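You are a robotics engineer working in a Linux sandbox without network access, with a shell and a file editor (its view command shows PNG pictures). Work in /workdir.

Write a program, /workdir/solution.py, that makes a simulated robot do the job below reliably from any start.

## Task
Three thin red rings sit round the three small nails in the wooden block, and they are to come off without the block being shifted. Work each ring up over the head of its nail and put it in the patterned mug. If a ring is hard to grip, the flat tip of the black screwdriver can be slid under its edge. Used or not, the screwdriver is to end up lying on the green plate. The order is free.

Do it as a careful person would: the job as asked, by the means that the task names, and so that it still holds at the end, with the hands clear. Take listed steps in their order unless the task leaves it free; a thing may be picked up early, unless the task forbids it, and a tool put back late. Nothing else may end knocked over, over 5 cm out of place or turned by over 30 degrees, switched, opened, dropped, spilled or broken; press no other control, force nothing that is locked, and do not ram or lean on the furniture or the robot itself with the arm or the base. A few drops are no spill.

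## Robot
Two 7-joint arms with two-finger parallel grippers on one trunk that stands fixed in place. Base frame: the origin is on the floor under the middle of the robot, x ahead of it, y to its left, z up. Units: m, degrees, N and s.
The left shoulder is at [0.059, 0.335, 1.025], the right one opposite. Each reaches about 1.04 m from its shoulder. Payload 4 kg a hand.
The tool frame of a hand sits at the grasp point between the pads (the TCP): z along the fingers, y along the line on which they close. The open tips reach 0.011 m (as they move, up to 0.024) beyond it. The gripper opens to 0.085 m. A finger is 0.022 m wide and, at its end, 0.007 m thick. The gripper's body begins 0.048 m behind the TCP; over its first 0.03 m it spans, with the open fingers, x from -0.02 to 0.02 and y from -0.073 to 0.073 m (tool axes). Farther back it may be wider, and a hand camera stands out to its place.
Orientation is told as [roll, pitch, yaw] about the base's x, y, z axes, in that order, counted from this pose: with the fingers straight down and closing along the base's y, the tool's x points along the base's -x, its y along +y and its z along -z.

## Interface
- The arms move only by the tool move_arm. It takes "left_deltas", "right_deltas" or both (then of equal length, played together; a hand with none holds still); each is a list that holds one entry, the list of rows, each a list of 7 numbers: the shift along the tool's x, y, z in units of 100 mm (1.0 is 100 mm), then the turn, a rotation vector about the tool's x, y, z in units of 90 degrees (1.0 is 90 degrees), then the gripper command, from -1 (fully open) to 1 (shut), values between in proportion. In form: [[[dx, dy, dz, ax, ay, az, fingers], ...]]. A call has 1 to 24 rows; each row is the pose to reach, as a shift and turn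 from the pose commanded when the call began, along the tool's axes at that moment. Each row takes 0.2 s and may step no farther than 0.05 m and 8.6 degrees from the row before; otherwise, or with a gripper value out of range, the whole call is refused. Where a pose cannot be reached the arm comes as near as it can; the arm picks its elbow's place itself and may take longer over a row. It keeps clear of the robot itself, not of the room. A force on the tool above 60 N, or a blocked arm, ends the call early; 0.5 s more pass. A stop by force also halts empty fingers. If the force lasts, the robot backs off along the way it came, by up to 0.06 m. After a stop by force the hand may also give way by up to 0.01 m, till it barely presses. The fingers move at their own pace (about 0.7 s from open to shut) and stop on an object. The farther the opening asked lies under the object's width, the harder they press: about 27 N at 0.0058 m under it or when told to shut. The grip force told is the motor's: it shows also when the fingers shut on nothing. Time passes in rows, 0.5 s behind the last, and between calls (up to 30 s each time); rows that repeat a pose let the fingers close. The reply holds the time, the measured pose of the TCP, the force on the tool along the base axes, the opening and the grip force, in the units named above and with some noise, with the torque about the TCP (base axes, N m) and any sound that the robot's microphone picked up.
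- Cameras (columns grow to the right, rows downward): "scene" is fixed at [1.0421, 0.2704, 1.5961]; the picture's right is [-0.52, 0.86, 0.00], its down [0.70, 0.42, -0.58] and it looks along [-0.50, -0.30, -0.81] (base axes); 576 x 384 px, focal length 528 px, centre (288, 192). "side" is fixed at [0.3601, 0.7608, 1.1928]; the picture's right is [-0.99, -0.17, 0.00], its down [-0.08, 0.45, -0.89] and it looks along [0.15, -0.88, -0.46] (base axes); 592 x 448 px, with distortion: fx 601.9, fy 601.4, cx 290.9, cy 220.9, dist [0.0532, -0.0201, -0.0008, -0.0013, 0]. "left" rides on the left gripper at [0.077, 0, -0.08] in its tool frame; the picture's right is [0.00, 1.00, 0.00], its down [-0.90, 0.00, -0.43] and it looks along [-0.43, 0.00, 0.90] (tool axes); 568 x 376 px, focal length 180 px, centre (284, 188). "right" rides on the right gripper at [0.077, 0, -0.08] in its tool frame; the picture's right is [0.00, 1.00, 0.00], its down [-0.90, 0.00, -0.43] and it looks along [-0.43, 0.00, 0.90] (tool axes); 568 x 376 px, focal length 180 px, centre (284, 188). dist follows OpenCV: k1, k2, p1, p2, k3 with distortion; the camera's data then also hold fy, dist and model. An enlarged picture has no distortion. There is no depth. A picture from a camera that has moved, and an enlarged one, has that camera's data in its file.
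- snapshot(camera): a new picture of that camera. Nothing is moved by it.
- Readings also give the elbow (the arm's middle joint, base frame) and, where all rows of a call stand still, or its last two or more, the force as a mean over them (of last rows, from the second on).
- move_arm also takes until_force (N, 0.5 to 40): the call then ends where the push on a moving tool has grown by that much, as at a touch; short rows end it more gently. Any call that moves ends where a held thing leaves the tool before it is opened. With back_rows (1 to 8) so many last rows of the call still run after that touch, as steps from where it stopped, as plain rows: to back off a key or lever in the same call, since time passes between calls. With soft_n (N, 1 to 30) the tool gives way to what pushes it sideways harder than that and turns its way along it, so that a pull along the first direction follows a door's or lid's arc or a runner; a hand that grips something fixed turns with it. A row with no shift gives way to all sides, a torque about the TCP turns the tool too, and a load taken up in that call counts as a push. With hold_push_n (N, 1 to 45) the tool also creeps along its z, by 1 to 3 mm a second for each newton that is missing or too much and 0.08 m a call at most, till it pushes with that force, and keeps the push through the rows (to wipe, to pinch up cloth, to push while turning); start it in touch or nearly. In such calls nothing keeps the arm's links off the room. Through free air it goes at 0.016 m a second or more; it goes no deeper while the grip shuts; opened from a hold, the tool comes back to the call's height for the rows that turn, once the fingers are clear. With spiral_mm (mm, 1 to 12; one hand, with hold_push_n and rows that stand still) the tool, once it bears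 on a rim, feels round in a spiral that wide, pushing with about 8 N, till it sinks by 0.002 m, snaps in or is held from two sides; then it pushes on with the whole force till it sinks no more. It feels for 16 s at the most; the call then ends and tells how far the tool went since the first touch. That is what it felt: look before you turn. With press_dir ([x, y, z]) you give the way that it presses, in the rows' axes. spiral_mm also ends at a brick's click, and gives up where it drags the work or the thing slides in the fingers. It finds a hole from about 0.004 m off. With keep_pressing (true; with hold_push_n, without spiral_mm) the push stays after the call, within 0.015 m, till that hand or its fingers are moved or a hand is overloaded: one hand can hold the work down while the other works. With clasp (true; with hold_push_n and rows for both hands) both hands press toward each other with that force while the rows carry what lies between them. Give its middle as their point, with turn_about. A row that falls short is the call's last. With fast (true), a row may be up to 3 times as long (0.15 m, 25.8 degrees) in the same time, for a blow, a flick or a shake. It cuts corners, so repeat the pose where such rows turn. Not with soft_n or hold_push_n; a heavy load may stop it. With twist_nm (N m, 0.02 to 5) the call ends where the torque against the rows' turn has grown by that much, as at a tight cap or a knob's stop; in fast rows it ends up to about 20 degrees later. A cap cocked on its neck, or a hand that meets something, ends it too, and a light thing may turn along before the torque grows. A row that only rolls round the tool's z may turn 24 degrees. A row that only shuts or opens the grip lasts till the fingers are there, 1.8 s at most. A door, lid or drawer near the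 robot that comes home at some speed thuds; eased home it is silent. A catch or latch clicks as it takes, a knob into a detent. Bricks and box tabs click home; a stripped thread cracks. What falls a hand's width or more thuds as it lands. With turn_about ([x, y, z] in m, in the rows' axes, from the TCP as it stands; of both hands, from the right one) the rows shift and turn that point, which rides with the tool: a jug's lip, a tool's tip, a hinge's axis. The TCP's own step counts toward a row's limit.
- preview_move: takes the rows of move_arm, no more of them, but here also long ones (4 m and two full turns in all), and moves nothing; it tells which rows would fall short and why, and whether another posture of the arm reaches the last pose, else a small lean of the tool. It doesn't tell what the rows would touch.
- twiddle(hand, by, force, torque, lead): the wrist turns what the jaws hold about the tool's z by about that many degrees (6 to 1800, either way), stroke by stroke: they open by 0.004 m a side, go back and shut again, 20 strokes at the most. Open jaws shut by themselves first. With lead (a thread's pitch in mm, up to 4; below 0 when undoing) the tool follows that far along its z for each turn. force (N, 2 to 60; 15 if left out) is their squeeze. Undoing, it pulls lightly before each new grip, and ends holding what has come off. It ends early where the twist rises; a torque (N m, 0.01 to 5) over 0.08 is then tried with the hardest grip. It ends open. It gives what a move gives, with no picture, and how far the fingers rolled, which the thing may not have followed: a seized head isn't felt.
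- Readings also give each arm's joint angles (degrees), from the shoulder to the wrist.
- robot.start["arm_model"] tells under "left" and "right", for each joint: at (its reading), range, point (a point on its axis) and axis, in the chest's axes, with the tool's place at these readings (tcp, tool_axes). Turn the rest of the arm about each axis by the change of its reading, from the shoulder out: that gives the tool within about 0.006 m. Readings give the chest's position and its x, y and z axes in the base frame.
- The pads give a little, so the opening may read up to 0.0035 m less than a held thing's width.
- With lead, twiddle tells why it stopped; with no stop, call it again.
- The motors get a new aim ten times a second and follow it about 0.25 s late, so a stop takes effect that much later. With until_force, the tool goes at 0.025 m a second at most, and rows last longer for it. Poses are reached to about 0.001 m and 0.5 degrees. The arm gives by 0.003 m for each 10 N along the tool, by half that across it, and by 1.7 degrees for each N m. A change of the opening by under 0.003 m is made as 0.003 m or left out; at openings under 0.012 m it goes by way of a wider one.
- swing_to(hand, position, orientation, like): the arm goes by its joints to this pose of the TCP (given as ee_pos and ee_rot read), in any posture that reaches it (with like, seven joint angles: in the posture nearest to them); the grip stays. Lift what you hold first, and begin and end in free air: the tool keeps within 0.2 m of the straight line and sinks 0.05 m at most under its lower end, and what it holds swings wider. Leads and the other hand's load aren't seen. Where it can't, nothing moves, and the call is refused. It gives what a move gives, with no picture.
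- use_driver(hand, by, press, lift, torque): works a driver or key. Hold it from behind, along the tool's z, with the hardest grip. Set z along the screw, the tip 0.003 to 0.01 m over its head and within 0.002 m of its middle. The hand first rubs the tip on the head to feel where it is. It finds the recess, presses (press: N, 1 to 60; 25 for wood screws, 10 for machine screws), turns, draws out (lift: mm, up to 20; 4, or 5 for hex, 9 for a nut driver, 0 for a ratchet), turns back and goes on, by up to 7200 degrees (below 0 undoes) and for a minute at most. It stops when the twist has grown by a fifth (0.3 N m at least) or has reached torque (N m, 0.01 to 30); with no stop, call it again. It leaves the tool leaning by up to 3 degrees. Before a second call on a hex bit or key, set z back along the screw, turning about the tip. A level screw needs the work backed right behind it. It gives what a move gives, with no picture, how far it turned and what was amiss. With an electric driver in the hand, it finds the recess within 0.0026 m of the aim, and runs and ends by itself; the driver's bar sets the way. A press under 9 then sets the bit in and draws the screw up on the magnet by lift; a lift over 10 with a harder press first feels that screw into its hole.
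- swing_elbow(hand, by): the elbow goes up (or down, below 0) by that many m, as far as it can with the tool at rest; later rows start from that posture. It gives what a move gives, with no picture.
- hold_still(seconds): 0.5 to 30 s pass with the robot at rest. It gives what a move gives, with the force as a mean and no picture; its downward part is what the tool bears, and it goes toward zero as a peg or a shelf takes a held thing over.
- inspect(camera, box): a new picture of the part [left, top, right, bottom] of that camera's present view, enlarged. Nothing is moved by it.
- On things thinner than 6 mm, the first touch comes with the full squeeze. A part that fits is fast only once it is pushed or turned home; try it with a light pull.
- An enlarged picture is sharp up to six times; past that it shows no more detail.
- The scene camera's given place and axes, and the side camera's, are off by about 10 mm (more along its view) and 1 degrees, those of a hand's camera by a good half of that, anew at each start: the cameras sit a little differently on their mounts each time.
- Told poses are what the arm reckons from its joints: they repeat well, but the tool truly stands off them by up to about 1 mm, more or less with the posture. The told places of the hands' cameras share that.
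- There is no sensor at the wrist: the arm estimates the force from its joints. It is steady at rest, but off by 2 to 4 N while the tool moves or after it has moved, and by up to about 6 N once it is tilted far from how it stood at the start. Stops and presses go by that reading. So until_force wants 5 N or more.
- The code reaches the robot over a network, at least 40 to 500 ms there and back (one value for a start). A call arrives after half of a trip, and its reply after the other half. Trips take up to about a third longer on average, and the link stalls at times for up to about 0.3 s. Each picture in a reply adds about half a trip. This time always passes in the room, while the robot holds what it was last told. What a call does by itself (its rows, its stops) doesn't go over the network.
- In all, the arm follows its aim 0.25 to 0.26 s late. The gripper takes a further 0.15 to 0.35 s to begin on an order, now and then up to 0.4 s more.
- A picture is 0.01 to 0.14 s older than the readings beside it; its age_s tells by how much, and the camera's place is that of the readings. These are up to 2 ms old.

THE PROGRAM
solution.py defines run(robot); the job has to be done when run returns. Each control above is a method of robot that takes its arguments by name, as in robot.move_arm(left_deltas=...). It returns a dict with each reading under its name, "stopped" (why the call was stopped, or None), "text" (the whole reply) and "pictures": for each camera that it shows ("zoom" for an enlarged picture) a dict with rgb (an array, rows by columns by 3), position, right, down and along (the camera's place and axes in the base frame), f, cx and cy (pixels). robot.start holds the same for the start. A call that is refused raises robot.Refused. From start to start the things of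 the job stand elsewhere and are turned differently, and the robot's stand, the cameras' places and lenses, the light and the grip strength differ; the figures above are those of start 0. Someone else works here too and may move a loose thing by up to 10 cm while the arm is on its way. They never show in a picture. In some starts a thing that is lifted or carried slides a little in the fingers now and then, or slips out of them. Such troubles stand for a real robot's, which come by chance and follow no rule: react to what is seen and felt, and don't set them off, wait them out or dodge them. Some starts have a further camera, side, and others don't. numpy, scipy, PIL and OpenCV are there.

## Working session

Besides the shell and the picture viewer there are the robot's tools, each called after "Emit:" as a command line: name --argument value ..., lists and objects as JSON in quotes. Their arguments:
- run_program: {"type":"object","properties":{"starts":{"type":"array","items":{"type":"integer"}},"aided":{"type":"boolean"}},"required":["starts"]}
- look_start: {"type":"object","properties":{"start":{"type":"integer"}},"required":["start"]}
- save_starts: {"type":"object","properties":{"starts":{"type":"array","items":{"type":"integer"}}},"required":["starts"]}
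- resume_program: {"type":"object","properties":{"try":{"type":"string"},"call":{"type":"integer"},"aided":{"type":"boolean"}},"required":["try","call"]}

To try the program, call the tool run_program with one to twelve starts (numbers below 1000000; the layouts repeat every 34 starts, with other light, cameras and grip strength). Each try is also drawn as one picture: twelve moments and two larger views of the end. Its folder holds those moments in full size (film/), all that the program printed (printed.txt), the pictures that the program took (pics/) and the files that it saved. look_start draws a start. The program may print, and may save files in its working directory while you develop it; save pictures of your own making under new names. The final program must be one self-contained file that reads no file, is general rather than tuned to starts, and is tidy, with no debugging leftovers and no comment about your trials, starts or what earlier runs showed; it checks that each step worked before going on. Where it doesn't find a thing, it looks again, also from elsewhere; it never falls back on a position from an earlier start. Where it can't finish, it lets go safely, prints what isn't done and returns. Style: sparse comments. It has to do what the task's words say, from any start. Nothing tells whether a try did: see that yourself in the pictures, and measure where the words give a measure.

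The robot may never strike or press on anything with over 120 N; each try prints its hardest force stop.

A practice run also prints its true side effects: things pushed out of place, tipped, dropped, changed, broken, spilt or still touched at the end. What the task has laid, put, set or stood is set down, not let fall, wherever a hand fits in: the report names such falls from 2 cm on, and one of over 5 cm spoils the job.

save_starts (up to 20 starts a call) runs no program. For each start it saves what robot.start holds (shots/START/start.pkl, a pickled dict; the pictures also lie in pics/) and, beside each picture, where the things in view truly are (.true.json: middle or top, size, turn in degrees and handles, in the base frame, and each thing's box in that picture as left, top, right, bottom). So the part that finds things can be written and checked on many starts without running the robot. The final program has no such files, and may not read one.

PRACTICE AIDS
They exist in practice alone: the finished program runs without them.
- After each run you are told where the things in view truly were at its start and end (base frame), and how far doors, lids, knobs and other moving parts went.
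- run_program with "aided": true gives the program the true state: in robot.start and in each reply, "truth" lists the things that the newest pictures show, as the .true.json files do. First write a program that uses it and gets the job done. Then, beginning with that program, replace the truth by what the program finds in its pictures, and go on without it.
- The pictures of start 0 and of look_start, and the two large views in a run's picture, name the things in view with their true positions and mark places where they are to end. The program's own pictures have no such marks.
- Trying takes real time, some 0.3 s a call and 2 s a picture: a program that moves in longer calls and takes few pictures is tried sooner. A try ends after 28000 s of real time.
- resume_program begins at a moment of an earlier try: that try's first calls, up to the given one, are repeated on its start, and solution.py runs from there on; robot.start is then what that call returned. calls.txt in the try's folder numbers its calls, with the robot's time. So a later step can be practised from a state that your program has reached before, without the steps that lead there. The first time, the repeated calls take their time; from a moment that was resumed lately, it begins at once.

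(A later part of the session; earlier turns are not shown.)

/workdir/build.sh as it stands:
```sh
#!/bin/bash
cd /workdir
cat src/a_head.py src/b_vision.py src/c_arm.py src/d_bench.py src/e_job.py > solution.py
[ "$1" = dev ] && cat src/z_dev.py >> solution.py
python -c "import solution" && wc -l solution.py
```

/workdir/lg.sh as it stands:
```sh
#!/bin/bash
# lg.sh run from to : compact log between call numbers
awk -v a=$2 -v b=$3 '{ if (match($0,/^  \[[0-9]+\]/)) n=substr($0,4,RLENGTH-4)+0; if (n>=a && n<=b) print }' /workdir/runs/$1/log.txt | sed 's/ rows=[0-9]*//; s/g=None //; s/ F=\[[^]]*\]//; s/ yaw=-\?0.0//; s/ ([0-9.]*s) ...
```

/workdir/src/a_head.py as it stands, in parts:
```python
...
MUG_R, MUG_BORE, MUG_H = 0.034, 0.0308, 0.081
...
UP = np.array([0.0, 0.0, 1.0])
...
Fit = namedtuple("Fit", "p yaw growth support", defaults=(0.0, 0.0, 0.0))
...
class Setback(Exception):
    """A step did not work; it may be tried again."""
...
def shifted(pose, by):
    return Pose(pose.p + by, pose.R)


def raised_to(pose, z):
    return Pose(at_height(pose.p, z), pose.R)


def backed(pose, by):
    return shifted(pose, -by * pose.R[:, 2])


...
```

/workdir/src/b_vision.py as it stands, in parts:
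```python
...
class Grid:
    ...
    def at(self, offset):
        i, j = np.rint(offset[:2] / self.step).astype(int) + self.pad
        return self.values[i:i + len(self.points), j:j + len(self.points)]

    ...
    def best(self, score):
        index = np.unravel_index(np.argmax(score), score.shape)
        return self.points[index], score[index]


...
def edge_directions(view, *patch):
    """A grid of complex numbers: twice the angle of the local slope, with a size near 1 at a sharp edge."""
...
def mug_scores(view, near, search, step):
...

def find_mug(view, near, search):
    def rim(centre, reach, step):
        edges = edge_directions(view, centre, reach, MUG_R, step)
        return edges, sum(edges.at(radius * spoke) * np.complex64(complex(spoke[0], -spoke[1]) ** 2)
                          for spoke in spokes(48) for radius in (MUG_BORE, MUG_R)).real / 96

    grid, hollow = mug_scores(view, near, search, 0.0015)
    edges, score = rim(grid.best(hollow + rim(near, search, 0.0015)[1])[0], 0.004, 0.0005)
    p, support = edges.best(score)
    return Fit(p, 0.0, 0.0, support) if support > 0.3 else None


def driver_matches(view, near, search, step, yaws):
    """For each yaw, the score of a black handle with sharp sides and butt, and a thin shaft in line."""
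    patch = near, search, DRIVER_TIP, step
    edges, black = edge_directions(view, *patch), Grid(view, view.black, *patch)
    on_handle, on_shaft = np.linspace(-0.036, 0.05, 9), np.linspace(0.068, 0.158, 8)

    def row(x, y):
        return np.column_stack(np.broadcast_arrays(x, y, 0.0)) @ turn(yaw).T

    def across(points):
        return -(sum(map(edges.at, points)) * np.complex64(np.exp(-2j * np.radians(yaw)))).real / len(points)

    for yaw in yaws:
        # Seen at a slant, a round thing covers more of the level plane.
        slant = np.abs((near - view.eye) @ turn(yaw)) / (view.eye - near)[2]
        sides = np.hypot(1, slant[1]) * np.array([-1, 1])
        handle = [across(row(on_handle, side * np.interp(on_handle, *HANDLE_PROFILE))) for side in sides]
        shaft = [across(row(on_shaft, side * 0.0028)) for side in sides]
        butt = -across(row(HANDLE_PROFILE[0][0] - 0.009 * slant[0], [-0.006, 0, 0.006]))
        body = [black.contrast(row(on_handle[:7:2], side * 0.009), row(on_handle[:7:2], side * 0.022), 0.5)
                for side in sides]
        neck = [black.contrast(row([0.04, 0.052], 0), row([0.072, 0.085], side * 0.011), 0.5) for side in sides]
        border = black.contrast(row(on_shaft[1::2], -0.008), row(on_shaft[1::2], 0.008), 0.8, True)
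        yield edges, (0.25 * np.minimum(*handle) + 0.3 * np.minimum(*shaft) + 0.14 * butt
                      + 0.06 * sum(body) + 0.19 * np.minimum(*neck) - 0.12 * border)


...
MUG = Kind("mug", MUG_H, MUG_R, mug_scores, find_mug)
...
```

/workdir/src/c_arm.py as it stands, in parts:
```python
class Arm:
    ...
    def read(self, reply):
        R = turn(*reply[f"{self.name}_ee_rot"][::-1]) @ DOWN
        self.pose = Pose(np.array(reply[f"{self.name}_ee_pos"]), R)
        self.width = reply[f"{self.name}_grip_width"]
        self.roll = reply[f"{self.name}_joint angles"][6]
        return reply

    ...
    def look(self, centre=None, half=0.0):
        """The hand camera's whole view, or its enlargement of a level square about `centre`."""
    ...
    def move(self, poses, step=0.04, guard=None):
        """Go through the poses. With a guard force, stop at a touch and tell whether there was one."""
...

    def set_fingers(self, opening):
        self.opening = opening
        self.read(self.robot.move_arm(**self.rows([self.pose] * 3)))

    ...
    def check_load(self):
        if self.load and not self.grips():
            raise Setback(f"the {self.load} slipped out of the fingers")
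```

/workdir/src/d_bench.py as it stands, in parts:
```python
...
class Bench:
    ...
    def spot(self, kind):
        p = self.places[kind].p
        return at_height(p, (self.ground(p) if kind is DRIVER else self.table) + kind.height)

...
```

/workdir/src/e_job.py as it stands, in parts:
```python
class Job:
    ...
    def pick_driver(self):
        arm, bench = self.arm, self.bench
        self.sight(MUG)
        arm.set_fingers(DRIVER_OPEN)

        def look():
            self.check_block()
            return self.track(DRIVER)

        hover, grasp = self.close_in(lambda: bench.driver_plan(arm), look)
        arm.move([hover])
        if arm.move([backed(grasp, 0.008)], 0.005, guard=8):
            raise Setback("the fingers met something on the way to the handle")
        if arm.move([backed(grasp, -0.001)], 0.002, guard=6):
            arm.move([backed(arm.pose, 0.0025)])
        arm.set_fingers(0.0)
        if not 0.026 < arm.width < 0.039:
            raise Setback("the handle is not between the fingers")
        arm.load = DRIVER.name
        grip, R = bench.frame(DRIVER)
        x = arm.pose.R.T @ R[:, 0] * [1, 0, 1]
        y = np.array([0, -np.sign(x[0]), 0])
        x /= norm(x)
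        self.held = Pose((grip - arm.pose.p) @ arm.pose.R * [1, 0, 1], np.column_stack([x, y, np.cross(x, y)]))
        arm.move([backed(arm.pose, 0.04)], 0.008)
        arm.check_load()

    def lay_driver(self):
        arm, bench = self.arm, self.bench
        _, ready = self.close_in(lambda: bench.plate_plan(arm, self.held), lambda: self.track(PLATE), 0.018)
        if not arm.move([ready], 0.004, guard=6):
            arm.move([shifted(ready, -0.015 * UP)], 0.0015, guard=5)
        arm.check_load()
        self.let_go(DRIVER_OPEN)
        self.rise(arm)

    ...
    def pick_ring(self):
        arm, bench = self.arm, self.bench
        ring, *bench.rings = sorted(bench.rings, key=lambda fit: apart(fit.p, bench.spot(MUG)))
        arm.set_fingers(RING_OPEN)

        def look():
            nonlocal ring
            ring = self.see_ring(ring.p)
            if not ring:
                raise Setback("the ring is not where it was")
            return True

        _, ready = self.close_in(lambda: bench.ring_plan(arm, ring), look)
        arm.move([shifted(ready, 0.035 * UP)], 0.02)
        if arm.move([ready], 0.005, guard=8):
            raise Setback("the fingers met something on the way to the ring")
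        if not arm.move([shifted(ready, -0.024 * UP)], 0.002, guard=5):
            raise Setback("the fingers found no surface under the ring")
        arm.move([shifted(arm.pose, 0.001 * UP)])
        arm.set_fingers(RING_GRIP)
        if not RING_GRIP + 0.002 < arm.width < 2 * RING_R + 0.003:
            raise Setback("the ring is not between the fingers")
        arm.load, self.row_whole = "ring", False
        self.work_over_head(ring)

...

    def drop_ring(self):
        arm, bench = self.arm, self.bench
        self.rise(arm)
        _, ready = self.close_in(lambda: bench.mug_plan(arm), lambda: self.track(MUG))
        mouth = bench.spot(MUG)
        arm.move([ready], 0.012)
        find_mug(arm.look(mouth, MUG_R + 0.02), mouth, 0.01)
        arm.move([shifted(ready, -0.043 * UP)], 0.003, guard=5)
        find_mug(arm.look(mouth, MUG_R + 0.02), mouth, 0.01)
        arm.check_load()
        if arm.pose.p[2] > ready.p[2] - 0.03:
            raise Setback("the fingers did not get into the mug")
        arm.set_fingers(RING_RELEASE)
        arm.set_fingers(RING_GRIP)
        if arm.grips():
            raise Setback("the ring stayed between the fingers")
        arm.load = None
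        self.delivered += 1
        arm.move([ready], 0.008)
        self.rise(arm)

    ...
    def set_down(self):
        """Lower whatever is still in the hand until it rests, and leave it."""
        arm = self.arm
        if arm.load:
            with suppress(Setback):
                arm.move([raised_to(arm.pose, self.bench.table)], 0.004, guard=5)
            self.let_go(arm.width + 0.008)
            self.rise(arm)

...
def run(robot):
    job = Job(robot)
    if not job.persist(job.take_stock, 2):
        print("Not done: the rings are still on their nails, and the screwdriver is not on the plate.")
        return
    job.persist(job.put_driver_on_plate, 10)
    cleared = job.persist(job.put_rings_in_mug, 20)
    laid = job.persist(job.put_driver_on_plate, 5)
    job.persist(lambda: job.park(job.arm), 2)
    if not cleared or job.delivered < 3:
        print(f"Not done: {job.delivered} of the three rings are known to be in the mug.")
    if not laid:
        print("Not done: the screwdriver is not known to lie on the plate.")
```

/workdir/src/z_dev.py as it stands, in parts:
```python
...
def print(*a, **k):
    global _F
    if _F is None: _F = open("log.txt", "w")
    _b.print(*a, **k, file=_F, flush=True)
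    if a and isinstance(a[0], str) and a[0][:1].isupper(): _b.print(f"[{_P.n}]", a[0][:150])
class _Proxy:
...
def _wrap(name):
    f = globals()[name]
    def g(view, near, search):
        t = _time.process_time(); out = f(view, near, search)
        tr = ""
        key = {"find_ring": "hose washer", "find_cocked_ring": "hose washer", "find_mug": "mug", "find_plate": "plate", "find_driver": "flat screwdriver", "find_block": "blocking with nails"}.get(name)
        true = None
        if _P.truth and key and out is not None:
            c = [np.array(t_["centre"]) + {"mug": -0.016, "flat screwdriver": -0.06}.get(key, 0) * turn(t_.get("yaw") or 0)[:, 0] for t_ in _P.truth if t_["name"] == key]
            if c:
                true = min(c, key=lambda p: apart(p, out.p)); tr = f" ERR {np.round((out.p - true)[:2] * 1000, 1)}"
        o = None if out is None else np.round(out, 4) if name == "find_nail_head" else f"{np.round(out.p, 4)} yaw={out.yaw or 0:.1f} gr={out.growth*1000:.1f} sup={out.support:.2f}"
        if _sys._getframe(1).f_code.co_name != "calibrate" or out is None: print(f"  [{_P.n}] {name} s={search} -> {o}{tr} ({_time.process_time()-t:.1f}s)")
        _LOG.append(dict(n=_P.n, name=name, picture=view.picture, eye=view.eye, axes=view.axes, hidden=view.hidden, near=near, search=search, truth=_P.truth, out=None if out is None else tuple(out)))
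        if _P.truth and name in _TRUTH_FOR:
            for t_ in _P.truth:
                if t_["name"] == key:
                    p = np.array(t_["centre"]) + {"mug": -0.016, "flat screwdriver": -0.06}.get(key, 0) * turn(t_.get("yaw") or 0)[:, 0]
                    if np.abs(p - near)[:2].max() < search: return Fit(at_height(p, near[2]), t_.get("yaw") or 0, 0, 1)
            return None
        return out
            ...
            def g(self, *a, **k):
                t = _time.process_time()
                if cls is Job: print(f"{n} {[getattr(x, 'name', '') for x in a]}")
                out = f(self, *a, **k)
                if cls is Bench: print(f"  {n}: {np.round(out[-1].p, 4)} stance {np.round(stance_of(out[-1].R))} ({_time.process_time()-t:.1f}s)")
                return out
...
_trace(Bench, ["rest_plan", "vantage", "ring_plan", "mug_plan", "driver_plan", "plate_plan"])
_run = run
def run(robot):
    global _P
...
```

```bash
cd /workdir && ./lg.sh 016_start49 104 124 170; echo; ./lg.sh 016_start54 128 160 150; grep -h "find_mug s=0.01 " runs/016*/log.txt | awk '{print $(NF-5),$(NF-4),$(NF-3),$(NF-2),$(NF-1)}' | paste - - | cut -c1-150; grep -h "\[11[34]\]" runs/016_start49/log.txt
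```

```text
  [104] t=157.1 l g=6 p=[0.5731, 0.0778, 0.7777] r=[0.0, 0.1, 130.1] w=0.0248 f=18.1 j7=20.9
  [105] t=159.9 l g=6 p=[0.5729, 0.0778, 0.8054] r=[0.0, 0.1, 130.1] w=0.0248 f=17.7 j7=21.0
drop_ring []
  [106] t=161.2 l p=[0.5729, 0.0777, 0.8258] r=[0.0, 0.1, 130.1] w=0.0248 f=17.9 j7=21.0
  mug_plan: [0.7621 0.1338 0.7777] stance [140.   3.  -3.]
  [108] t=164.6 l p=[0.7384, 0.1535, 0.8259] r=[-0.5, 4.2, 139.7] w=0.0248 f=17.8 j7=25.7
  [109] find_mug s=0.02 -> [0.7624 0.1341 0.7397] gr=0.0 sup=0.85 ERR [0.4 0.4]
  mug_plan: [0.7621 0.1343 0.7777] stance [140.   3.  -3.]
  [111] t=167.8 l p=[0.7622, 0.1341, 0.7788] r=[0.1, 4.1, 140.2] w=0.0248 f=18.5 j7=24.7
  [112] find_mug s=0.01 -> [0.7624 0.1336 0.7397] gr=0.0 sup=0.53 ERR [ 0.4 -0.1]
  [113] t=170.3 l g=5 p=[0.762, 0.1343, 0.7696] r=[0.1, 4.0, 140.3] w=0.0248 f=18.2 j7=24.7 STOP  5 : touch
  [114] find_mug s=0.01 -> [0.7624 0.1336 0.7397] gr=0.0 sup=0.54 ERR [ 0.4 -0.1]
Setback: the fingers did not get into the mug.
recover []
drop_ring []
  [115] t=172.6 l p=[0.7591, 0.1368, 0.8263] r=[0.1, 3.7, 140.3] w=0.0248 f=18.4 j7=24.6
  mug_plan: [0.7621 0.1343 0.7777] stance [140.   3.  -3.]
  [117] t=174.7 l p=[0.7384, 0.1549, 0.8255] r=[0.0, 4.2, 140.2] w=0.0248 f=18.8 j7=25.5
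  [118] find_mug s=0.02 -> [0.7624 0.1341 0.7397] gr=0.0 sup=0.86 ERR [0.4 0.4]
  mug_plan: [0.7621 0.1343 0.7777] stance [140.   3.  -3.]
  [120] t=177.9 l p=[0.7623, 0.1333, 0.778] r=[0.0, 4.1, 139.7] w=0.0248 f=18.7 j7=25.1
  [121] find_mug s=0.01 -> [0.7624 0.1336 0.7397] gr=0.0 sup=0.52 ERR [ 0.4 -0.1]
  [122] t=182.6 l g=5 p=[0.7616, 0.1346, 0.7348] r=[0.0, 4.1, 140.2] w=0.0248 f=18.2 j7=24.7
  [123] find_mug s=0.01 -> [0.7629 0.1336 0.7397] gr=0.0 sup=0.42 ERR [ 0.9 -0.1]
  [124] t=184.9 l p=[0.7616, 0.1346, 0.7348] r=[0.0, 4.1, 140.2] w=0.0288 f=0.1 j7=24.8

  [128] find_ring s=0.005 -> [0.5163 0.0636 0.7506] gr=-0.4 sup=0.68 ERR [ 0.3 -0.4]
  [128] find_nail_head s=0.008 -> [0.5162 0.0641 0.771 ]
  [129] t=188.8 l g=6 p=[0.5164, 0.0639, 0.7779] r=[0.3, 0.3, 110.1] w=0.0243 f=17.9 j7=31.0
  [130] t=191.6 l g=6 p=[0.5161, 0.0648, 0.8054] r=[0.3, 0.3, 110.1] w=0.0243 f=18.6 j7=31.5
drop_ring []
  [131] t=192.7 l p=[0.5157, 0.0653, 0.8257] r=[0.3, 0.3, 110.1] w=0.0243 f=17.8 j7=31.8
  mug_plan: [0.7021 0.1347 0.7775] stance [120.   0.   0.]
  [133] t=196.2 l p=[0.6899, 0.1556, 0.8258] r=[-0.3, 0.1, 119.9] w=0.0243 f=18.2 j7=40.1
  [134] find_mug s=0.02 -> [0.7026 0.1347 0.7395] gr=0.0 sup=0.76 ERR [0.5 1.1]
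  mug_plan: [0.7026 0.1347 0.7775] stance [120.   0.   0.]
  [136] t=199.6 l p=[0.7025, 0.1346, 0.778] r=[-0.1, -0.3, 119.9] w=0.0195 f=0.1 j7=39.0 STOP  5 : the held thing left the tool TEXT heard: thud
Setback: the left arm stopped:  5 : the held thing left the tool; the commanded pose is now the measured one.
recover []
  [137] t=201.0 l p=[0.7024, 0.1347, 0.7779] r=[-0.1, -0.3, 119.9] w=0.0195 f=0.0 j7=39.0
  [138] t=202.3 l p=[0.7024, 0.1347, 0.8261] r=[-0.1, -0.3, 119.9] w=0.0195 f=0.0 j7=39.3
search_rings []
  vantage: [0.5647 0.0516 0.9285] stance [100.   0.   0.]
  [140] t=204.8 l p=[0.564, 0.0518, 0.9278] r=[-0.3, 0.0, 100.0] w=0.0195 f=0.2 j7=43.8
  [141] find_block s=0.02 -> [0.5716 0.0072 0.7475] yaw=135.0 gr=-0.7 sup=0.95 ERR [-1.4  0.2]
  [142] find_mug s=0.02 -> [0.7011 0.1337 0.7395] gr=0.0 sup=0.74 ERR [-1.   0.1]
  vantage: [0.6504 0.1428 0.9285] stance [160.   0.   0.]
  [145] t=209.4 l p=[0.6511, 0.1423, 0.9281] r=[0.3, -0.2, 159.9] w=0.0195 f=0.1 j7=2.3
  [146] find_block s=0.02 -> [0.5722 0.0075 0.7475] yaw=134.9 gr=-1.5 sup=0.82 ERR [-0.8  0.5]
  [147] find_mug s=0.02 -> [0.7016 0.1347 0.7395] gr=0.0 sup=0.80 ERR [-0.5  1.1]
  vantage: [0.41   0.1429 0.9285] stance [160.   0.   0.]
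  [150] t=213.9 l p=[0.4101, 0.1425, 0.929] r=[-0.4, 0.4, 160.2] w=0.0195 f=0.0 j7=-10.2
  [151] find_block s=0.02 -> None
  [152] find_block s=0.13 -> None
  [153] find_mug s=0.02 -> None
  [154] find_mug s=0.13 -> None
  vantage: [ 0.4297 -0.0481  0.9285] stance [120.   0.  -8.]
  [157] t=220.1 l p=[0.4289, -0.0479, 0.9288] r=[4.5, 6.6, 120.2] w=0.0195 f=0.0 j7=13.1
  [158] find_block s=0.02 -> [0.5717 0.007  0.7475] yaw=135.0 gr=-1.1 sup=1.00 ERR [-1.3  0. ]
  [159] find_mug s=0.02 -> [0.7011 0.1332 0.7395] gr=0.0 sup=0.75 ERR [-1.  -0.4]
  vantage: [ 0.6324 -0.0841  0.9285] stance [140.   8.   0.]
sup=0.50 ERR [-1.6 -0. ]	gr=0.0 sup=0.37 ERR [-2.1 0.5]
gr=0.0 sup=0.51 ERR [-2.1 0.5]	sup=0.35 ERR [-1.6 1. ]
sup=0.50 ERR [-2.1 1. ]	sup=0.35 ERR [-2.1 1. ]
sup=0.53 ERR [ 0.4 -0.1]	sup=0.41 ERR [ 0.9 -0.1]
sup=0.53 ERR [ 0.4 -0.1]	sup=0.54 ERR [ 0.4 -0.1]
sup=0.52 ERR [ 0.4 -0.1]	sup=0.42 ERR [ 0.9 -0.1]
sup=0.53 ERR [ 0.4 -0.1]	sup=0.41 ERR [ 0.9 -0.1]
gr=0.0 sup=0.56 ERR [0.1 0.2]	gr=0.0 sup=0.41 ERR [0.1 0.7]
gr=0.0 sup=0.55 ERR [-0.4 0.2]	gr=0.0 sup=0.41 ERR [0.1 0.7]
gr=0.0 sup=0.57 ERR [0.6 0.4]	gr=0.0 sup=0.41 ERR [1.1 0.9]
gr=0.0 sup=0.51 ERR [0.5 0.1]	gr=0.0 sup=0.39 ERR [1.5 0.1]
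sup=0.53 ERR [ 1. -0.4]	sup=0.38 ERR [ 1. -0.9]
sup=0.54 ERR [ 1. -0.9]	sup=0.38 ERR [ 1. -0.9]
gr=0.0 sup=0.53 ERR [-0.9 -1.6]	gr=0.0 sup=0.43 ERR [-0.4 -1.6]
gr=0.0 sup=0.53 ERR [-0.9 -1.1]	gr=0.0 sup=0.43 ERR [-0.4 -2.1]
gr=0.0 sup=0.52 ERR [-0.9 -1.6]	gr=0.0 sup=0.42 ERR [-0.4 -1.6]
gr=0.0 sup=0.49 ERR [1. 0.6]	gr=0.0 sup=0.44 ERR [1.5 0.1]
gr=0.0 sup=0.48 ERR [0. 1.1]	gr=0.0 sup=0.43 ERR [1. 0.1]
  [113] t=170.3 l rows=15 g=5 p=[0.762, 0.1343, 0.7696] r=[0.1, 4.0, 140.3] F=[1.2, -2.0, -0.6] w=0.0248 f=18.2 j7=24.7 STOP stopped in row 5 (left hand): touch
  [114] find_mug s=0.01 -> [0.7624 0.1336 0.7397] yaw=0.0 gr=0.0 sup=0.54 ERR [ 0.4 -0.1] (0.1s)
```

```bash
cd /workdir && python - <<'E'
import re,glob,numpy as np
rows=[]
for f in sorted(glob.glob('runs/01[236]*/log.txt')):
    prev=None; ctx=''
    for l in open(f):
        if l[0].isalpha() and not l.startswith('MOVED'): ctx=l.split()[0]
        m=re.search(r'\[(\d+)\] t=\S+ (\w) rows=(\d+) g=(\S+) p=(\[.*?\]) r=(\[.*?\]) F=(\[.*?\])',l)
        if not m: continue
        F=np.array(eval(m[7])); p=eval(m[5])
        if m[4]!='None' and prev is not None: rows.append((ctx,m[4],'touch' in l,f[5:16],m[1],p[2],F,F-prev))
        prev=F
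from collections import defaultdict
G=defaultdict(list)
for r in rows: G[r[:3]].append(r)
for k,v in sorted(G.items()):
    dz=np.array([r[7][2] for r in v]); z=np.array([r[5] for r in v]); fz=np.array([r[6][2] for r in v])
    print(k,len(v),'dFz',np.percentile(dz,[0,10,50,90,100]).round(1),'Fz',np.percentile(fz,[0,50,100]).round(1),'z',np.percentile(z,[0,50,100]).round(4))
for r in rows:
    if r[2] and r[7][2]<3.5: print(r)
E
```

```text
('drop_ring', '5', False) 44 dFz [-1.7 -0.8  0.2  1.4  2.8] Fz [-1.8  0.5  3.5] z [0.7316 0.7346 0.7406]
('drop_ring', '5', True) 1 dFz [0.3 0.3 0.3 0.3 0.3] Fz [-0.6 -0.6 -0.6] z [0.7696 0.7696 0.7696]
('lay_driver', '5', False) 16 dFz [-0.6  0.8  2.   3.3  3.7] Fz [-0.4  1.6  3.6] z [0.6948 0.6964 0.7076]
('lay_driver', '5', True) 5 dFz [1.3 1.5 1.8 2.4 2.6] Fz [0.7 1.3 2.7] z [0.6974 0.7044 0.7076]
('lay_driver', '6', False) 21 dFz [-1.5 -0.5  0.5  1.5  1.9] Fz [-2.3 -0.6  1.9] z [0.7084 0.7106 0.7216]
('pick_driver', '6', False) 27 dFz [-3.3 -1.  -0.1  1.1  1.6] Fz [-2.   0.4  2.7] z [0.6814 0.6838 0.6937]
('pick_driver', '8', False) 54 dFz [-1.6 -0.9  0.3  1.6  3. ] Fz [-2.6  0.4  2.6] z [0.6902 0.7052 0.7381]
('pick_ring', '5', False) 1 dFz [0.8 0.8 0.8 0.8 0.8] Fz [0.9 0.9 0.9] z [0.7697 0.7697 0.7697]
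('pick_ring', '5', True) 48 dFz [-3.3 -0.4  0.8  2.   2.7] Fz [-0.8  1.2  3.5] z [0.7696 0.77   0.7705]
('pick_ring', '6', False) 65 dFz [-3.8 -1.6 -0.6  1.   1.6] Fz [-3.3 -0.8  2. ] z [0.7725 0.805  0.806 ]
('pick_ring', '6', True) 3 dFz [-0.3  0.   1.2  1.4  1.4] Fz [-1.9 -0.7 -0.4] z [0.7871 0.7885 0.7966]
('pick_ring', '8', False) 49 dFz [-2.6 -0.8  0.1  1.5  3.5] Fz [-2.8  0.4  4.1] z [0.7756 0.7783 0.7842]
('pick_ring', '5', True, '012_start35', '84', 0.77, array([-0.1, -0.7,  0.3]), array([ 0.4, -0.7,  1. ]))
('pick_ring', '5', True, '012_start35', '108', 0.7699, array([-0.7, -0.2, -0.3]), array([-0.1, -0.6,  1.1]))
('pick_ring', '5', True, '012_start35', '158', 0.77, array([ 0.3, -0.5,  0. ]), array([ 2.1, -1.4,  0.5]))
('pick_ring', '6', True, '012_start35', '163', 0.7885, array([-0.2,  0.9, -0.4]), array([0.5, 1.2, 1.4]))
('pick_ring', '5', True, '012_start35', '181', 0.77, array([-1.4,  0.1, -0.6]), array([-0.7,  0.4,  0.1]))
('lay_driver', '5', True, '012_start37', '39', 0.6996, array([ 0.8, -0.9,  1.6]), array([ 1.6, -0.4,  1.8]))
('pick_ring', '5', True, '012_start37', '67', 0.77, array([-1.4,  0.5,  1.7]), array([-0.5,  0.3,  0.9]))
('pick_ring', '5', True, '012_start37', '91', 0.7698, array([-0.3,  0.3,  2.4]), array([0.1, 0.6, 1. ]))
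('pick_ring', '5', True, '012_start37', '115', 0.7701, array([-0.6,  0. ,  1.7]), array([0.6, 0.4, 0.3]))
('pick_ring', '5', True, '012_start38', '57', 0.7699, array([0.5, 0.8, 2.9]), array([-0.1, -0.3,  2. ]))
('pick_ring', '5', True, '012_start38', '85', 0.77, array([-0.9,  1.6,  2.5]), array([-2.3,  2.1,  0.8]))
('pick_ring', '5', True, '012_start38', '109', 0.7701, array([ 1.1,  1.1, -0.1]), array([ 1. ,  0.8, -3.3]))
('pick_ring', '5', True, '012_start46', '116', 0.7701, array([0.2, 1.3, 0.1]), array([0.3, 0.4, 1.4]))
('pick_ring', '6', True, '012_start46', '121', 0.7966, array([-0.5,  1.8, -1.9]), array([ 1.2,  0.1, -0.3]))
('pick_ring', '6', True, '012_start46', '122', 0.7871, array([ 0.1,  0. , -0.7]), array([ 0.6, -1.8,  1.2]))
('pick_ring', '5', True, '012_start46', '141', 0.7701, array([0.3, 1.1, 1.3]), array([-0.4,  0.6,  0.9]))
('pick_ring', '5', True, '012_start46', '165', 0.7702, array([-0.5,  0.8,  1.5]), array([ 0. , -0.3,  2. ]))
('pick_ring', '5', True, '012_start46', '187', 0.7703, array([-0.2,  0.6, -0.1]), array([ 0.6, -1.1,  0.1]))
('pick_ring', '5', True, '012_start51', '67', 0.7699, array([-1. ,  0.8,  1.5]), array([-1.2, -1. ,  2.5]))
('pick_ring', '5', True, '012_start51', '91', 0.7699, array([ 0.1, -1. ,  1.1]), array([ 0.6, -1.1,  1.4]))
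('pick_ring', '5', True, '012_start51', '115', 0.7698, array([0.1, 0.4, 1.2]), array([-1. , -0.1,  2.7]))
('pick_ring', '5', True, '012_start67', '68', 0.7704, array([-0.8, -0.9,  1.1]), array([ 0.5, -0.6, -0.3]))
('pick_ring', '5', True, '012_start67', '92', 0.7703, array([-0.9,  1.1,  1.9]), array([-1.6, -0.2,  1.3]))
('pick_ring', '5', True, '012_start67', '116', 0.7704, array([-0.8, -0.1,  1.4]), array([-1.6, -0.2,  0.1]))
('pick_ring', '5', True, '013_start36', '67', 0.7698, array([-0.5,  1. ,  1.2]), array([0.5, 0.9, 1.4]))
('pick_ring', '5', True, '013_start39', '68', 0.7701, array([ 1.4,  0.2, -0.8]), array([0.7, 0.3, 2. ]))
('pick_ring', '5', True, '013_start40', '67', 0.7699, array([ 0.3, -0.7,  1.3]), array([0.5, 0.2, 1.4]))
('pick_ring', '5', True, '013_start41', '67', 0.7696, array([0.9, 0.7, 1. ]), array([0.2, 0.3, 0.7]))
('pick_ring', '5', True, '013_start42', '67', 0.77, array([ 0. , -0.1,  0.4]), array([ 0.8, -0.6,  0.6]))
('pick_ring', '5', True, '013_start43', '68', 0.7696, array([-1.5,  1. ,  3.2]), array([-0.9,  1.5,  0.7]))
('pick_ring', '5', True, '013_start44', '67', 0.7702, array([ 0.1, -0.9,  0. ]), array([0.2, 0. , 0.2]))
('pick_ring', '5', True, '013_start45', '67', 0.7699, array([0. , 0.6, 1.5]), array([ 1.1, -0.5,  1.5]))
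('pick_ring', '5', True, '013_start46', '70', 0.7702, array([0.1, 0.9, 0.6]), array([0.6, 0.1, 0.4]))
('pick_ring', '5', True, '013_start47', '67', 0.77, array([-0.6,  0.9,  1.2]), array([0.7, 1.8, 0.2]))
('lay_driver', '5', True, '016_start48', '44', 0.7065, array([1.4, 1.1, 0.7]), array([1. , 1. , 2.2]))
('pick_ring', '5', True, '016_start48', '72', 0.7705, array([-0.7, -0.3,  0.6]), array([0. , 1.2, 0.8]))
('pick_ring', '5', True, '016_start48', '101', 0.7704, array([-0.1,  0.3, -0.7]), array([ 0.6, -1. ,  0.3]))
('pick_ring', '5', True, '016_start48', '127', 0.7705, array([-1.3,  1.8,  0.7]), array([-0.7,  0.6,  0.3]))
('pick_ring', '5', True, '016_start49', '74', 0.7698, array([-2. , -3.5,  3.5]), array([-2.5, -1.4, -0.6]))
('pick_ring', '5', True, '016_start49', '100', 0.7699, array([-0.2, -1.6,  1.1]), array([ 1.3, -0.2, -0.7]))
('drop_ring', '5', True, '016_start49', '113', 0.7696, array([ 1.2, -2. , -0.6]), array([ 0.9, -0.8,  0.3]))
('pick_ring', '5', True, '016_start49', '135', 0.7702, array([-0.4,  0. ,  2.6]), array([0.8, 1.6, 0.7]))
('lay_driver', '5', True, '016_start50', '42', 0.7076, array([ 1.1, -0.5,  0.9]), array([0.5, 0.2, 1.3]))
('pick_ring', '5', True, '016_start50', '70', 0.7703, array([-1.6,  0.3,  1.2]), array([-0.2,  0.6,  0.7]))
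('pick_ring', '5', True, '016_start50', '96', 0.7702, array([ 0.6, -0.6,  0.5]), array([ 0.5, -0.1,  0.2]))
('pick_ring', '5', True, '016_start50', '122', 0.77, array([-0.5, -0.4,  3.1]), array([ 0. , -0.4,  1.5]))
('pick_ring', '5', True, '016_start52', '96', 0.7698, array([-0.7, -1.5,  3.3]), array([-1.1,  0.2,  1.3]))
('pick_ring', '5', True, '016_start52', '122', 0.7698, array([-1.3, -1.3,  3.3]), array([-0.1,  0.6,  1.8]))
('pick_ring', '5', True, '016_start52', '148', 0.7697, array([-0.1,  0.6,  2.6]), array([0.1, 0.7, 0.1]))
('lay_driver', '5', True, '016_start53', '67', 0.6974, array([ 0.5, -2.4,  1.3]), array([-1.4, -1.7,  1.8]))
('pick_ring', '5', True, '016_start53', '95', 0.7698, array([0.7, 0.1, 2. ]), array([-1. , -0.1,  1.2]))
('pick_ring', '5', True, '016_start53', '121', 0.7697, array([ 1. , -0.4,  1.5]), array([-0.3, -0.4,  1.2]))
('pick_ring', '5', True, '016_start53', '147', 0.7698, array([1.6, 0.6, 0.4]), array([ 0. ,  0.7, -1.1]))
('lay_driver', '5', True, '016_start54', '45', 0.7044, array([-1.3, -2.3,  2.7]), array([-1.4, -0.7,  2.6]))
('pick_ring', '5', True, '016_start54', '73', 0.7699, array([ 0.2, -0.1, -0.1]), array([ 0.6, -0.7, -1. ]))
('pick_ring', '5', True, '016_start54', '99', 0.7703, array([1.1, 1.1, 2.2]), array([ 2.5, -0.5,  2.2]))
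('pick_ring', '5', True, '016_start54', '125', 0.7703, array([-0.3,  0.8,  2.9]), array([0.3, 1. , 2.3]))
```

```bash
cd /workdir && cat > ed.py <<'E'
def sub(path, *pairs):
    s=open(path).read()
    for a,b in pairs:
        assert s.count(a)==1,(path,a,s.count(a))
        s=s.replace(a,b)
    open(path,'w').write(s)
def between(path,a,b,new):
    s=open(path).read(); i=s.index(a); j=s.index(b,i) if b else len(s)
    open(path,'w').write(s[:i]+new+s[j:])
A,B,C,D,J,Z=['src/'+n+'.py' for n in 'a_head b_vision c_arm d_bench e_job z_dev'.split()]
E
python - <<'E'
from ed import *
between(B,'def find_mug','def driver_matches','''def rim_scores(view, near, search, step):
    edges = edge_directions(view, near, search, MUG_R, step)
    return edges, sum(edges.at(radius * spoke) * np.complex64(complex(spoke[0], -spoke[1]) ** 2)
                      for spoke in spokes(48) for radius in (MUG_BORE, MUG_R)).real / 96


def find_mug(view, near, search, least=0.3):
    grid, hollow = mug_scores(view, near, search, 0.0015)
    p, _ = grid.best(hollow + rim_scores(view, near, search, 0.0015)[1])
    grid, rim = rim_scores(view, p, 0.004, 0.0005)
    p, support = grid.best(rim)
    return Fit(p, support=support) if support > least else None


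''')
sub(C,('''    def set_fingers(''','''    def feel(self, goal, step, guard):
        """Move to the goal; tell whether something stood in the way. A true touch repeats."""
        touched = None
        while self.move([goal], step, guard):
            if touched is not None and norm(self.pose.p - touched) < 0.003:
                return True
            touched = self.pose.p
        return False

    def set_fingers('''))
sub(J,
("arm.move([backed(grasp, -0.001)], 0.002, guard=6)","arm.feel(backed(grasp, -0.001), 0.002, 6)"),
("if not arm.move([ready], 0.004, guard=6):\n            arm.move([shifted(ready, -0.015 * UP)], 0.0015, guard=5)","if not arm.feel(ready, 0.004, 6):\n            arm.feel(shifted(ready, -0.015 * UP), 0.0015, 5)"),
("arm.move([shifted(ready, -0.024 * UP)], 0.002, guard=5)","arm.feel(shifted(ready, -0.024 * UP), 0.002, 5)"),
("arm.move([raised_to(arm.pose, self.bench.table)], 0.004, guard=5)","arm.feel(raised_to(arm.pose, self.bench.table), 0.004, 5)"),
('''        mouth = bench.spot(MUG)
        arm.move([ready], 0.012)
        find_mug(arm.look(mouth, MUG_R + 0.02), mouth, 0.01)
        arm.move([shifted(ready, -0.043 * UP)], 0.003, guard=5)
        find_mug(arm.look(mouth, MUG_R + 0.02), mouth, 0.01)
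        arm.check_load()
        if arm.pose.p[2] > ready.p[2] - 0.03:
            raise Setback("the fingers did not get into the mug")
''','''        arm.move([ready], 0.012)
        self.confirm_mug()
        arm.feel(shifted(ready, -0.043 * UP), 0.003, 5)
        if arm.pose.p[2] > ready.p[2] - 0.03:
            raise Setback("the fingers did not get into the mug")
        self.confirm_mug()
        arm.check_load()
'''),
('''    def drop_ring(self):''','''    def confirm_mug(self):
        mouth = self.bench.spot(MUG)
        if not find_mug(self.arm.look(mouth, MUG_R + 0.02), mouth, 0.003, least=0.2):
            raise Setback("the mug is no longer under the fingers")

    def drop_ring(self):'''),
('''    if not cleared or job.delivered < 3:
        print(f"Not done: {job.delivered} of the three rings are known to be in the mug.")
''','''    if not cleared:
        print(f"Not done: only {job.delivered} of the three rings were put in the mug.")
    elif job.delivered < 3:
        print("Not sure: a ring slipped and was not found again. It may have fallen into the mug.")
'''))
sub(Z,("    def g(view, near, search):\n        t = _time.process_time(); out = f(view, near, search)","    def g(view, near, search, **kw):\n        t = _time.process_time(); out = f(view, near, search, **kw)"),
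("_run = run\n",'''_FAULTS = [(0.0045, 0), (-0.0045, 0), (0, 0.0045)]
_off = Job.off_nail
def _faulty(self, ring):
    out = _off(self, ring)
    if _FAULTS and ring.yaw is None and out.any():
        f = _FAULTS.pop(0); print("FAULT", f); out = out + self.arm.pose.R[:, :2] @ f
    return out
Job.off_nail = _faulty
_run = run
'''))
E
./build.sh dev
```

```text
1245 solution.py
```

Emit:
run_program --starts '[55,56,57,58]' --aided true

```text
start 55: the program ran to its end; ended at 266 s after 199 calls; force stops 0; side effects: none; picture: runs/017_start55/film.png
truly, at the start (base frame, m): hose washer middle [0.481, 0.028, 0.749], turned -135.0 degrees; mug middle [0.638, 0.068, 0.698], turned 101.0 degrees; hose washer middle [0.537, -0.028, 0.749], turned -135.0 degrees; hose washer middle [0.594, -0.085, 0.749], turned -90.0 degrees; flat screwdriver middle [0.479, -0.139, 0.673], turned 119.0 degrees; plate middle [0.747, -0.266, 0.669], turned 104.0 degrees; first nail middle [0.481, 0.028, 0.761], slid to 0.0 (shut 0.0, open 0.022); second nail middle [0.537, -0.028, 0.761], slid to 0.0 (shut 0.0, open 0.022); blocking with nails middle [0.537, -0.028, 0.702], turned -135.0 degrees; third nail middle [0.594, -0.085, 0.761], slid to 0.0 (shut 0.0, open 0.022); kettle lid middle [0.799, 0.31, 0.873], turned to -0.0 degrees (shut 0.0, open 82.0); kettle switch middle [0.689, 0.304, 0.696], turned to 0.0 degrees (shut 0.0, open 14.0); kettle middle [0.786, 0.285, 0.772], turned -115.0 degrees; plywood board middle [0.764, 0.057, 0.649], turned -135.0 degrees; kettle base middle [0.8, 0.313, 0.669], turned -115.0 degrees
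truly, at the end (base frame, m): hose washer middle [0.641, 0.056, 0.673], turned -117.0 degrees; mug middle [0.639, 0.069, 0.698], turned 101.0 degrees; hose washer middle [0.642, 0.055, 0.666], turned -155.0 degrees; hose washer middle [0.641, 0.055, 0.669], turned -99.0 degrees; flat screwdriver middle [0.743, -0.254, 0.687], turned 104.0 degrees; plate middle [0.745, -0.265, 0.669], turned 102.0 degrees; takeout box middle [0.254, 0.622, 0.76], turned -45.0 degrees; first nail middle [0.481, 0.027, 0.761], slid to 0.0 (shut 0.0, open 0.022); third nail middle [0.595, -0.085, 0.761], slid to 0.0 (shut 0.0, open 0.022); second nail middle [0.538, -0.029, 0.761], slid to 0.0 (shut 0.0, open 0.022); kettle lid middle [0.798, 0.31, 0.873], turned to -0.0 degrees (shut 0.0, open 82.0)
truly, parts that move: first nail slides from 0 (shut) to 22 (open) mm: 0 at the start, 0 to 0 on the way, 0 at the end; second nail slides from 0 (shut) to 22 (open) mm: 0 at the start, 0 to 0 on the way, 0 at the end; third nail slides from 0 (shut) to 22 (open) mm: 0 at the start, 0 to 0 on the way, 0 at the end; kettle lid turns from 0 (shut) to 82 (open) degrees: -0 at the start, -0 to -0 on the way, -0 at the end; kettle switch turns from 0 (shut) to 14 (open) degrees: 0 at the start, 0 to 0 on the way, 0 at the end
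[75] FAULT
[110] FAULT
[139] FAULT
[151] Setback: the ring caught on the nail's head.

start 56: the program ran to its end; ended at 343 s after 208 calls; force stops 0; side effects: none; picture: runs/017_start56/film.png
truly, at the start (base frame, m): hose washer middle [0.481, 0.028, 0.749], turned -135.0 degrees; mug middle [0.648, 0.105, 0.698], turned 168.0 degrees; hose washer middle [0.537, -0.028, 0.749], turned -135.0 degrees; hose washer middle [0.594, -0.085, 0.749], turned -90.0 degrees; flat screwdriver middle [0.471, -0.13, 0.673], turned 138.0 degrees; plate middle [0.775, -0.287, 0.669], turned 39.0 degrees; first nail middle [0.481, 0.028, 0.761], slid to 0.0 (shut 0.0, open 0.022); third nail middle [0.594, -0.085, 0.761], slid to 0.0 (shut 0.0, open 0.022); second nail middle [0.537, -0.028, 0.761], slid to 0.0 (shut 0.0, open 0.022); blocking with nails middle [0.537, -0.028, 0.702], turned -135.0 degrees; kettle lid middle [0.799, 0.31, 0.873], turned to -0.0 degrees (shut 0.0, open 82.0)
truly, at the end (base frame, m): hose washer middle [0.664, 0.103, 0.669], turned -126.0 degrees; mug middle [0.649, 0.106, 0.698], turned 168.0 degrees; hose washer middle [0.663, 0.104, 0.666], turned -147.0 degrees; hose washer middle [0.663, 0.104, 0.673], turned -75.0 degrees; flat screwdriver middle [0.781, -0.291, 0.688], turned -44.0 degrees; plate middle [0.775, -0.287, 0.669], turned 38.0 degrees; takeout box middle [0.254, 0.622, 0.76], turned -45.0 degrees; first nail middle [0.477, 0.03, 0.761], slid to 0.0 (shut 0.0, open 0.022); third nail middle [0.592, -0.081, 0.761], slid to -0.0 (shut 0.0, open 0.022); second nail middle [0.535, -0.025, 0.761], slid to -0.0 (shut 0.0, open 0.022); kettle lid middle [0.798, 0.31, 0.873], turned to -0.0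 degrees (shut 0.0, open 82.0)
truly, parts that move: first nail slides from 0 (shut) to 22 (open) mm: 0 at the start, 0 to 0 on the way, 0 at the end; third nail slides from 0 (shut) to 22 (open) mm: 0 at the start, 0 to 0 on the way, -0 at the end; second nail slides from 0 (shut) to 22 (open) mm: 0 at the start, 0 to 0 on the way, -0 at the end; kettle lid turns from 0 (shut) to 82 (open) degrees: -0 at the start, -0 to -0 on the way, -0 at the end; kettle switch turns from 0 (shut) to 14 (open) degrees: 0 at the start, 0 to 0 on the way, 0 at the end; microwave time dial turns from 0 (shut) to 330 (open) degrees: -0 at the start, -0 to -0 on the way, -0 at the end
[77] FAULT
[81] MOVED t=131.1 blocking with nails [0.537, -0.028, 0.702] -135.0 -> [0.541, -0.03, 0.702] -135.0
[89] Setback: the ring caught on the nail's head.
[112] FAULT
[142] FAULT

start 57: the program ran to its end; ended at 322 s after 229 calls; force stops 0; side effects: none; picture: runs/017_start57/film.png
truly, at the start (base frame, m): hose washer middle [0.481, 0.099, 0.749], turned -135.0 degrees; mug middle [0.696, 0.071, 0.698], turned -179.0 degrees; hose washer middle [0.537, 0.043, 0.749], turned -135.0 degrees; hose washer middle [0.594, -0.014, 0.749], turned -90.0 degrees; flat screwdriver middle [0.509, -0.085, 0.673], turned -45.0 degrees; plate middle [0.764, -0.141, 0.669], turned -135.0 degrees; first nail middle [0.481, 0.099, 0.761], slid to 0.0 (shut 0.0, open 0.022); second nail middle [0.537, 0.043, 0.761], slid to 0.0 (shut 0.0, open 0.022); third nail middle [0.594, -0.014, 0.761], slid to 0.0 (shut 0.0, open 0.022); blocking with nails middle [0.537, 0.043, 0.702], turned -135.0 degrees; kettle lid middle [0.799, 0.381, 0.873], turned to -0.0 degrees (shut 0.0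, open 82.0); kettle switch middle [0.689, 0.375, 0.696], turned to 0.0 degrees (shut 0.0, open 14.0); kettle middle [0.786, 0.356, 0.772], turned -115.0 degrees; plywood board middle [0.764, 0.127, 0.649], turned -135.0 degrees
truly, at the end (base frame, m): hose washer middle [0.71, 0.071, 0.669], turned -132.0 degrees; mug middle [0.696, 0.071, 0.698], turned -179.0 degrees; hose washer middle [0.703, 0.062, 0.666], turned 57.0 degrees; hose washer middle [0.719, 0.084, 0.666], turned -95.0 degrees; flat screwdriver middle [0.778, -0.149, 0.687], turned -29.0 degrees; plate middle [0.764, -0.141, 0.669], turned -136.0 degrees; first nail middle [0.478, 0.098, 0.761], slid to 0.0 (shut 0.0, open 0.022); second nail middle [0.535, 0.041, 0.761], slid to 0.0 (shut 0.0, open 0.022); kettle lid middle [0.798, 0.38, 0.873], turned to -0.0 degrees (shut 0.0, open 82.0)
truly, parts that move: first nail slides from 0 (shut) to 22 (open) mm: 0 at the start, 0 to 0 on the way, 0 at the end; second nail slides from 0 (shut) to 22 (open) mm: 0 at the start, 0 to 0 on the way, 0 at the end; third nail slides from 0 (shut) to 22 (open) mm: 0 at the start, 0 to 0 on the way, 0 at the end; kettle lid turns from 0 (shut) to 82 (open) degrees: -0 at the start, -0 to -0 on the way, -0 at the end; kettle switch turns from 0 (shut) to 14 (open) degrees: 0 at the start, 0 to 0 on the way, 0 at the end; microwave time dial turns from 0 (shut) to 330 (open) degrees: -0 at the start, -0 to -0 on the way, -0 at the end
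[75] FAULT
[87] Setback: the ring caught on the nail's head.
[110] FAULT
[139] FAULT
[151] Setback: the ring caught on the nail's head.

start 58: the program ran to its end; ended at 321 s after 261 calls; force stops 0; side effects: none; picture: runs/017_start58/film.png
truly, at the start (base frame, m): hose washer middle [0.552, 0.099, 0.749], turned -135.0 degrees; mug middle [0.744, 0.051, 0.698], turned -35.0 degrees; hose washer middle [0.608, 0.043, 0.749], turned -135.0 degrees; hose washer middle [0.665, -0.014, 0.749], turned -90.0 degrees; flat screwdriver middle [0.522, -0.073, 0.673], turned -45.0 degrees; plate middle [0.826, -0.216, 0.669], turned -141.0 degrees; first nail middle [0.552, 0.099, 0.761], slid to 0.0 (shut 0.0, open 0.022); second nail middle [0.608, 0.043, 0.761], slid to 0.0 (shut 0.0, open 0.022); third nail middle [0.665, -0.014, 0.761], slid to 0.0 (shut 0.0, open 0.022); blocking with nails middle [0.608, 0.043, 0.702], turned -135.0 degrees; kettle lid middle [0.869, 0.381, 0.873], turned to -0.0 degrees (shut 0.0, open 82.0)
truly, at the end (base frame, m): hose washer middle [0.731, 0.059, 0.673], turned -129.0 degrees; mug middle [0.743, 0.051, 0.698], turned -35.0 degrees; hose washer middle [0.732, 0.058, 0.669], turned -129.0 degrees; hose washer middle [0.732, 0.059, 0.666], turned -109.0 degrees; flat screwdriver middle [0.841, -0.211, 0.687], turned 16.0 degrees; plate middle [0.825, -0.216, 0.669], turned -142.0 degrees; first nail middle [0.55, 0.096, 0.761], slid to 0.0 (shut 0.0, open 0.022)
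truly, parts that move: first nail slides from 0 (shut) to 22 (open) mm: 0 at the start, 0 to 0 on the way, 0 at the end; second nail slides from 0 (shut) to 22 (open) mm: 0 at the start, 0 to 0 on the way, 0 at the end; third nail slides from 0 (shut) to 22 (open) mm: 0 at the start, 0 to 0 on the way, 0 at the end; kettle lid turns from 0 (shut) to 82 (open) degrees: -0 at the start, -0 to -0 on the way, -0 at the end; kettle switch turns from 0 (shut) to 14 (open) degrees: 0 at the start, 0 to 0 on the way, 0 at the end; microwave time dial turns from 0 (shut) to 330 (open) degrees: -0 at the start, -0 to -0 on the way, -0 at the end; microwave start button slides from 0 (shut) to 2 (open) mm: -0 at the start, -0 to -0 on the way, -0 at the end
[35] MOVED t=36.6 flat screwdriver [0.522, -0.073, 0.673] -45.0 -> [0.487, 0.013, 0.673] -45.0
[40] Setback: the handle is not between the fingers.
[105] FAULT
[117] Setback: the ring caught on the nail's head.
[140] FAULT
[170] FAULT
[182] Setback: the ring caught on the nail's head.
```

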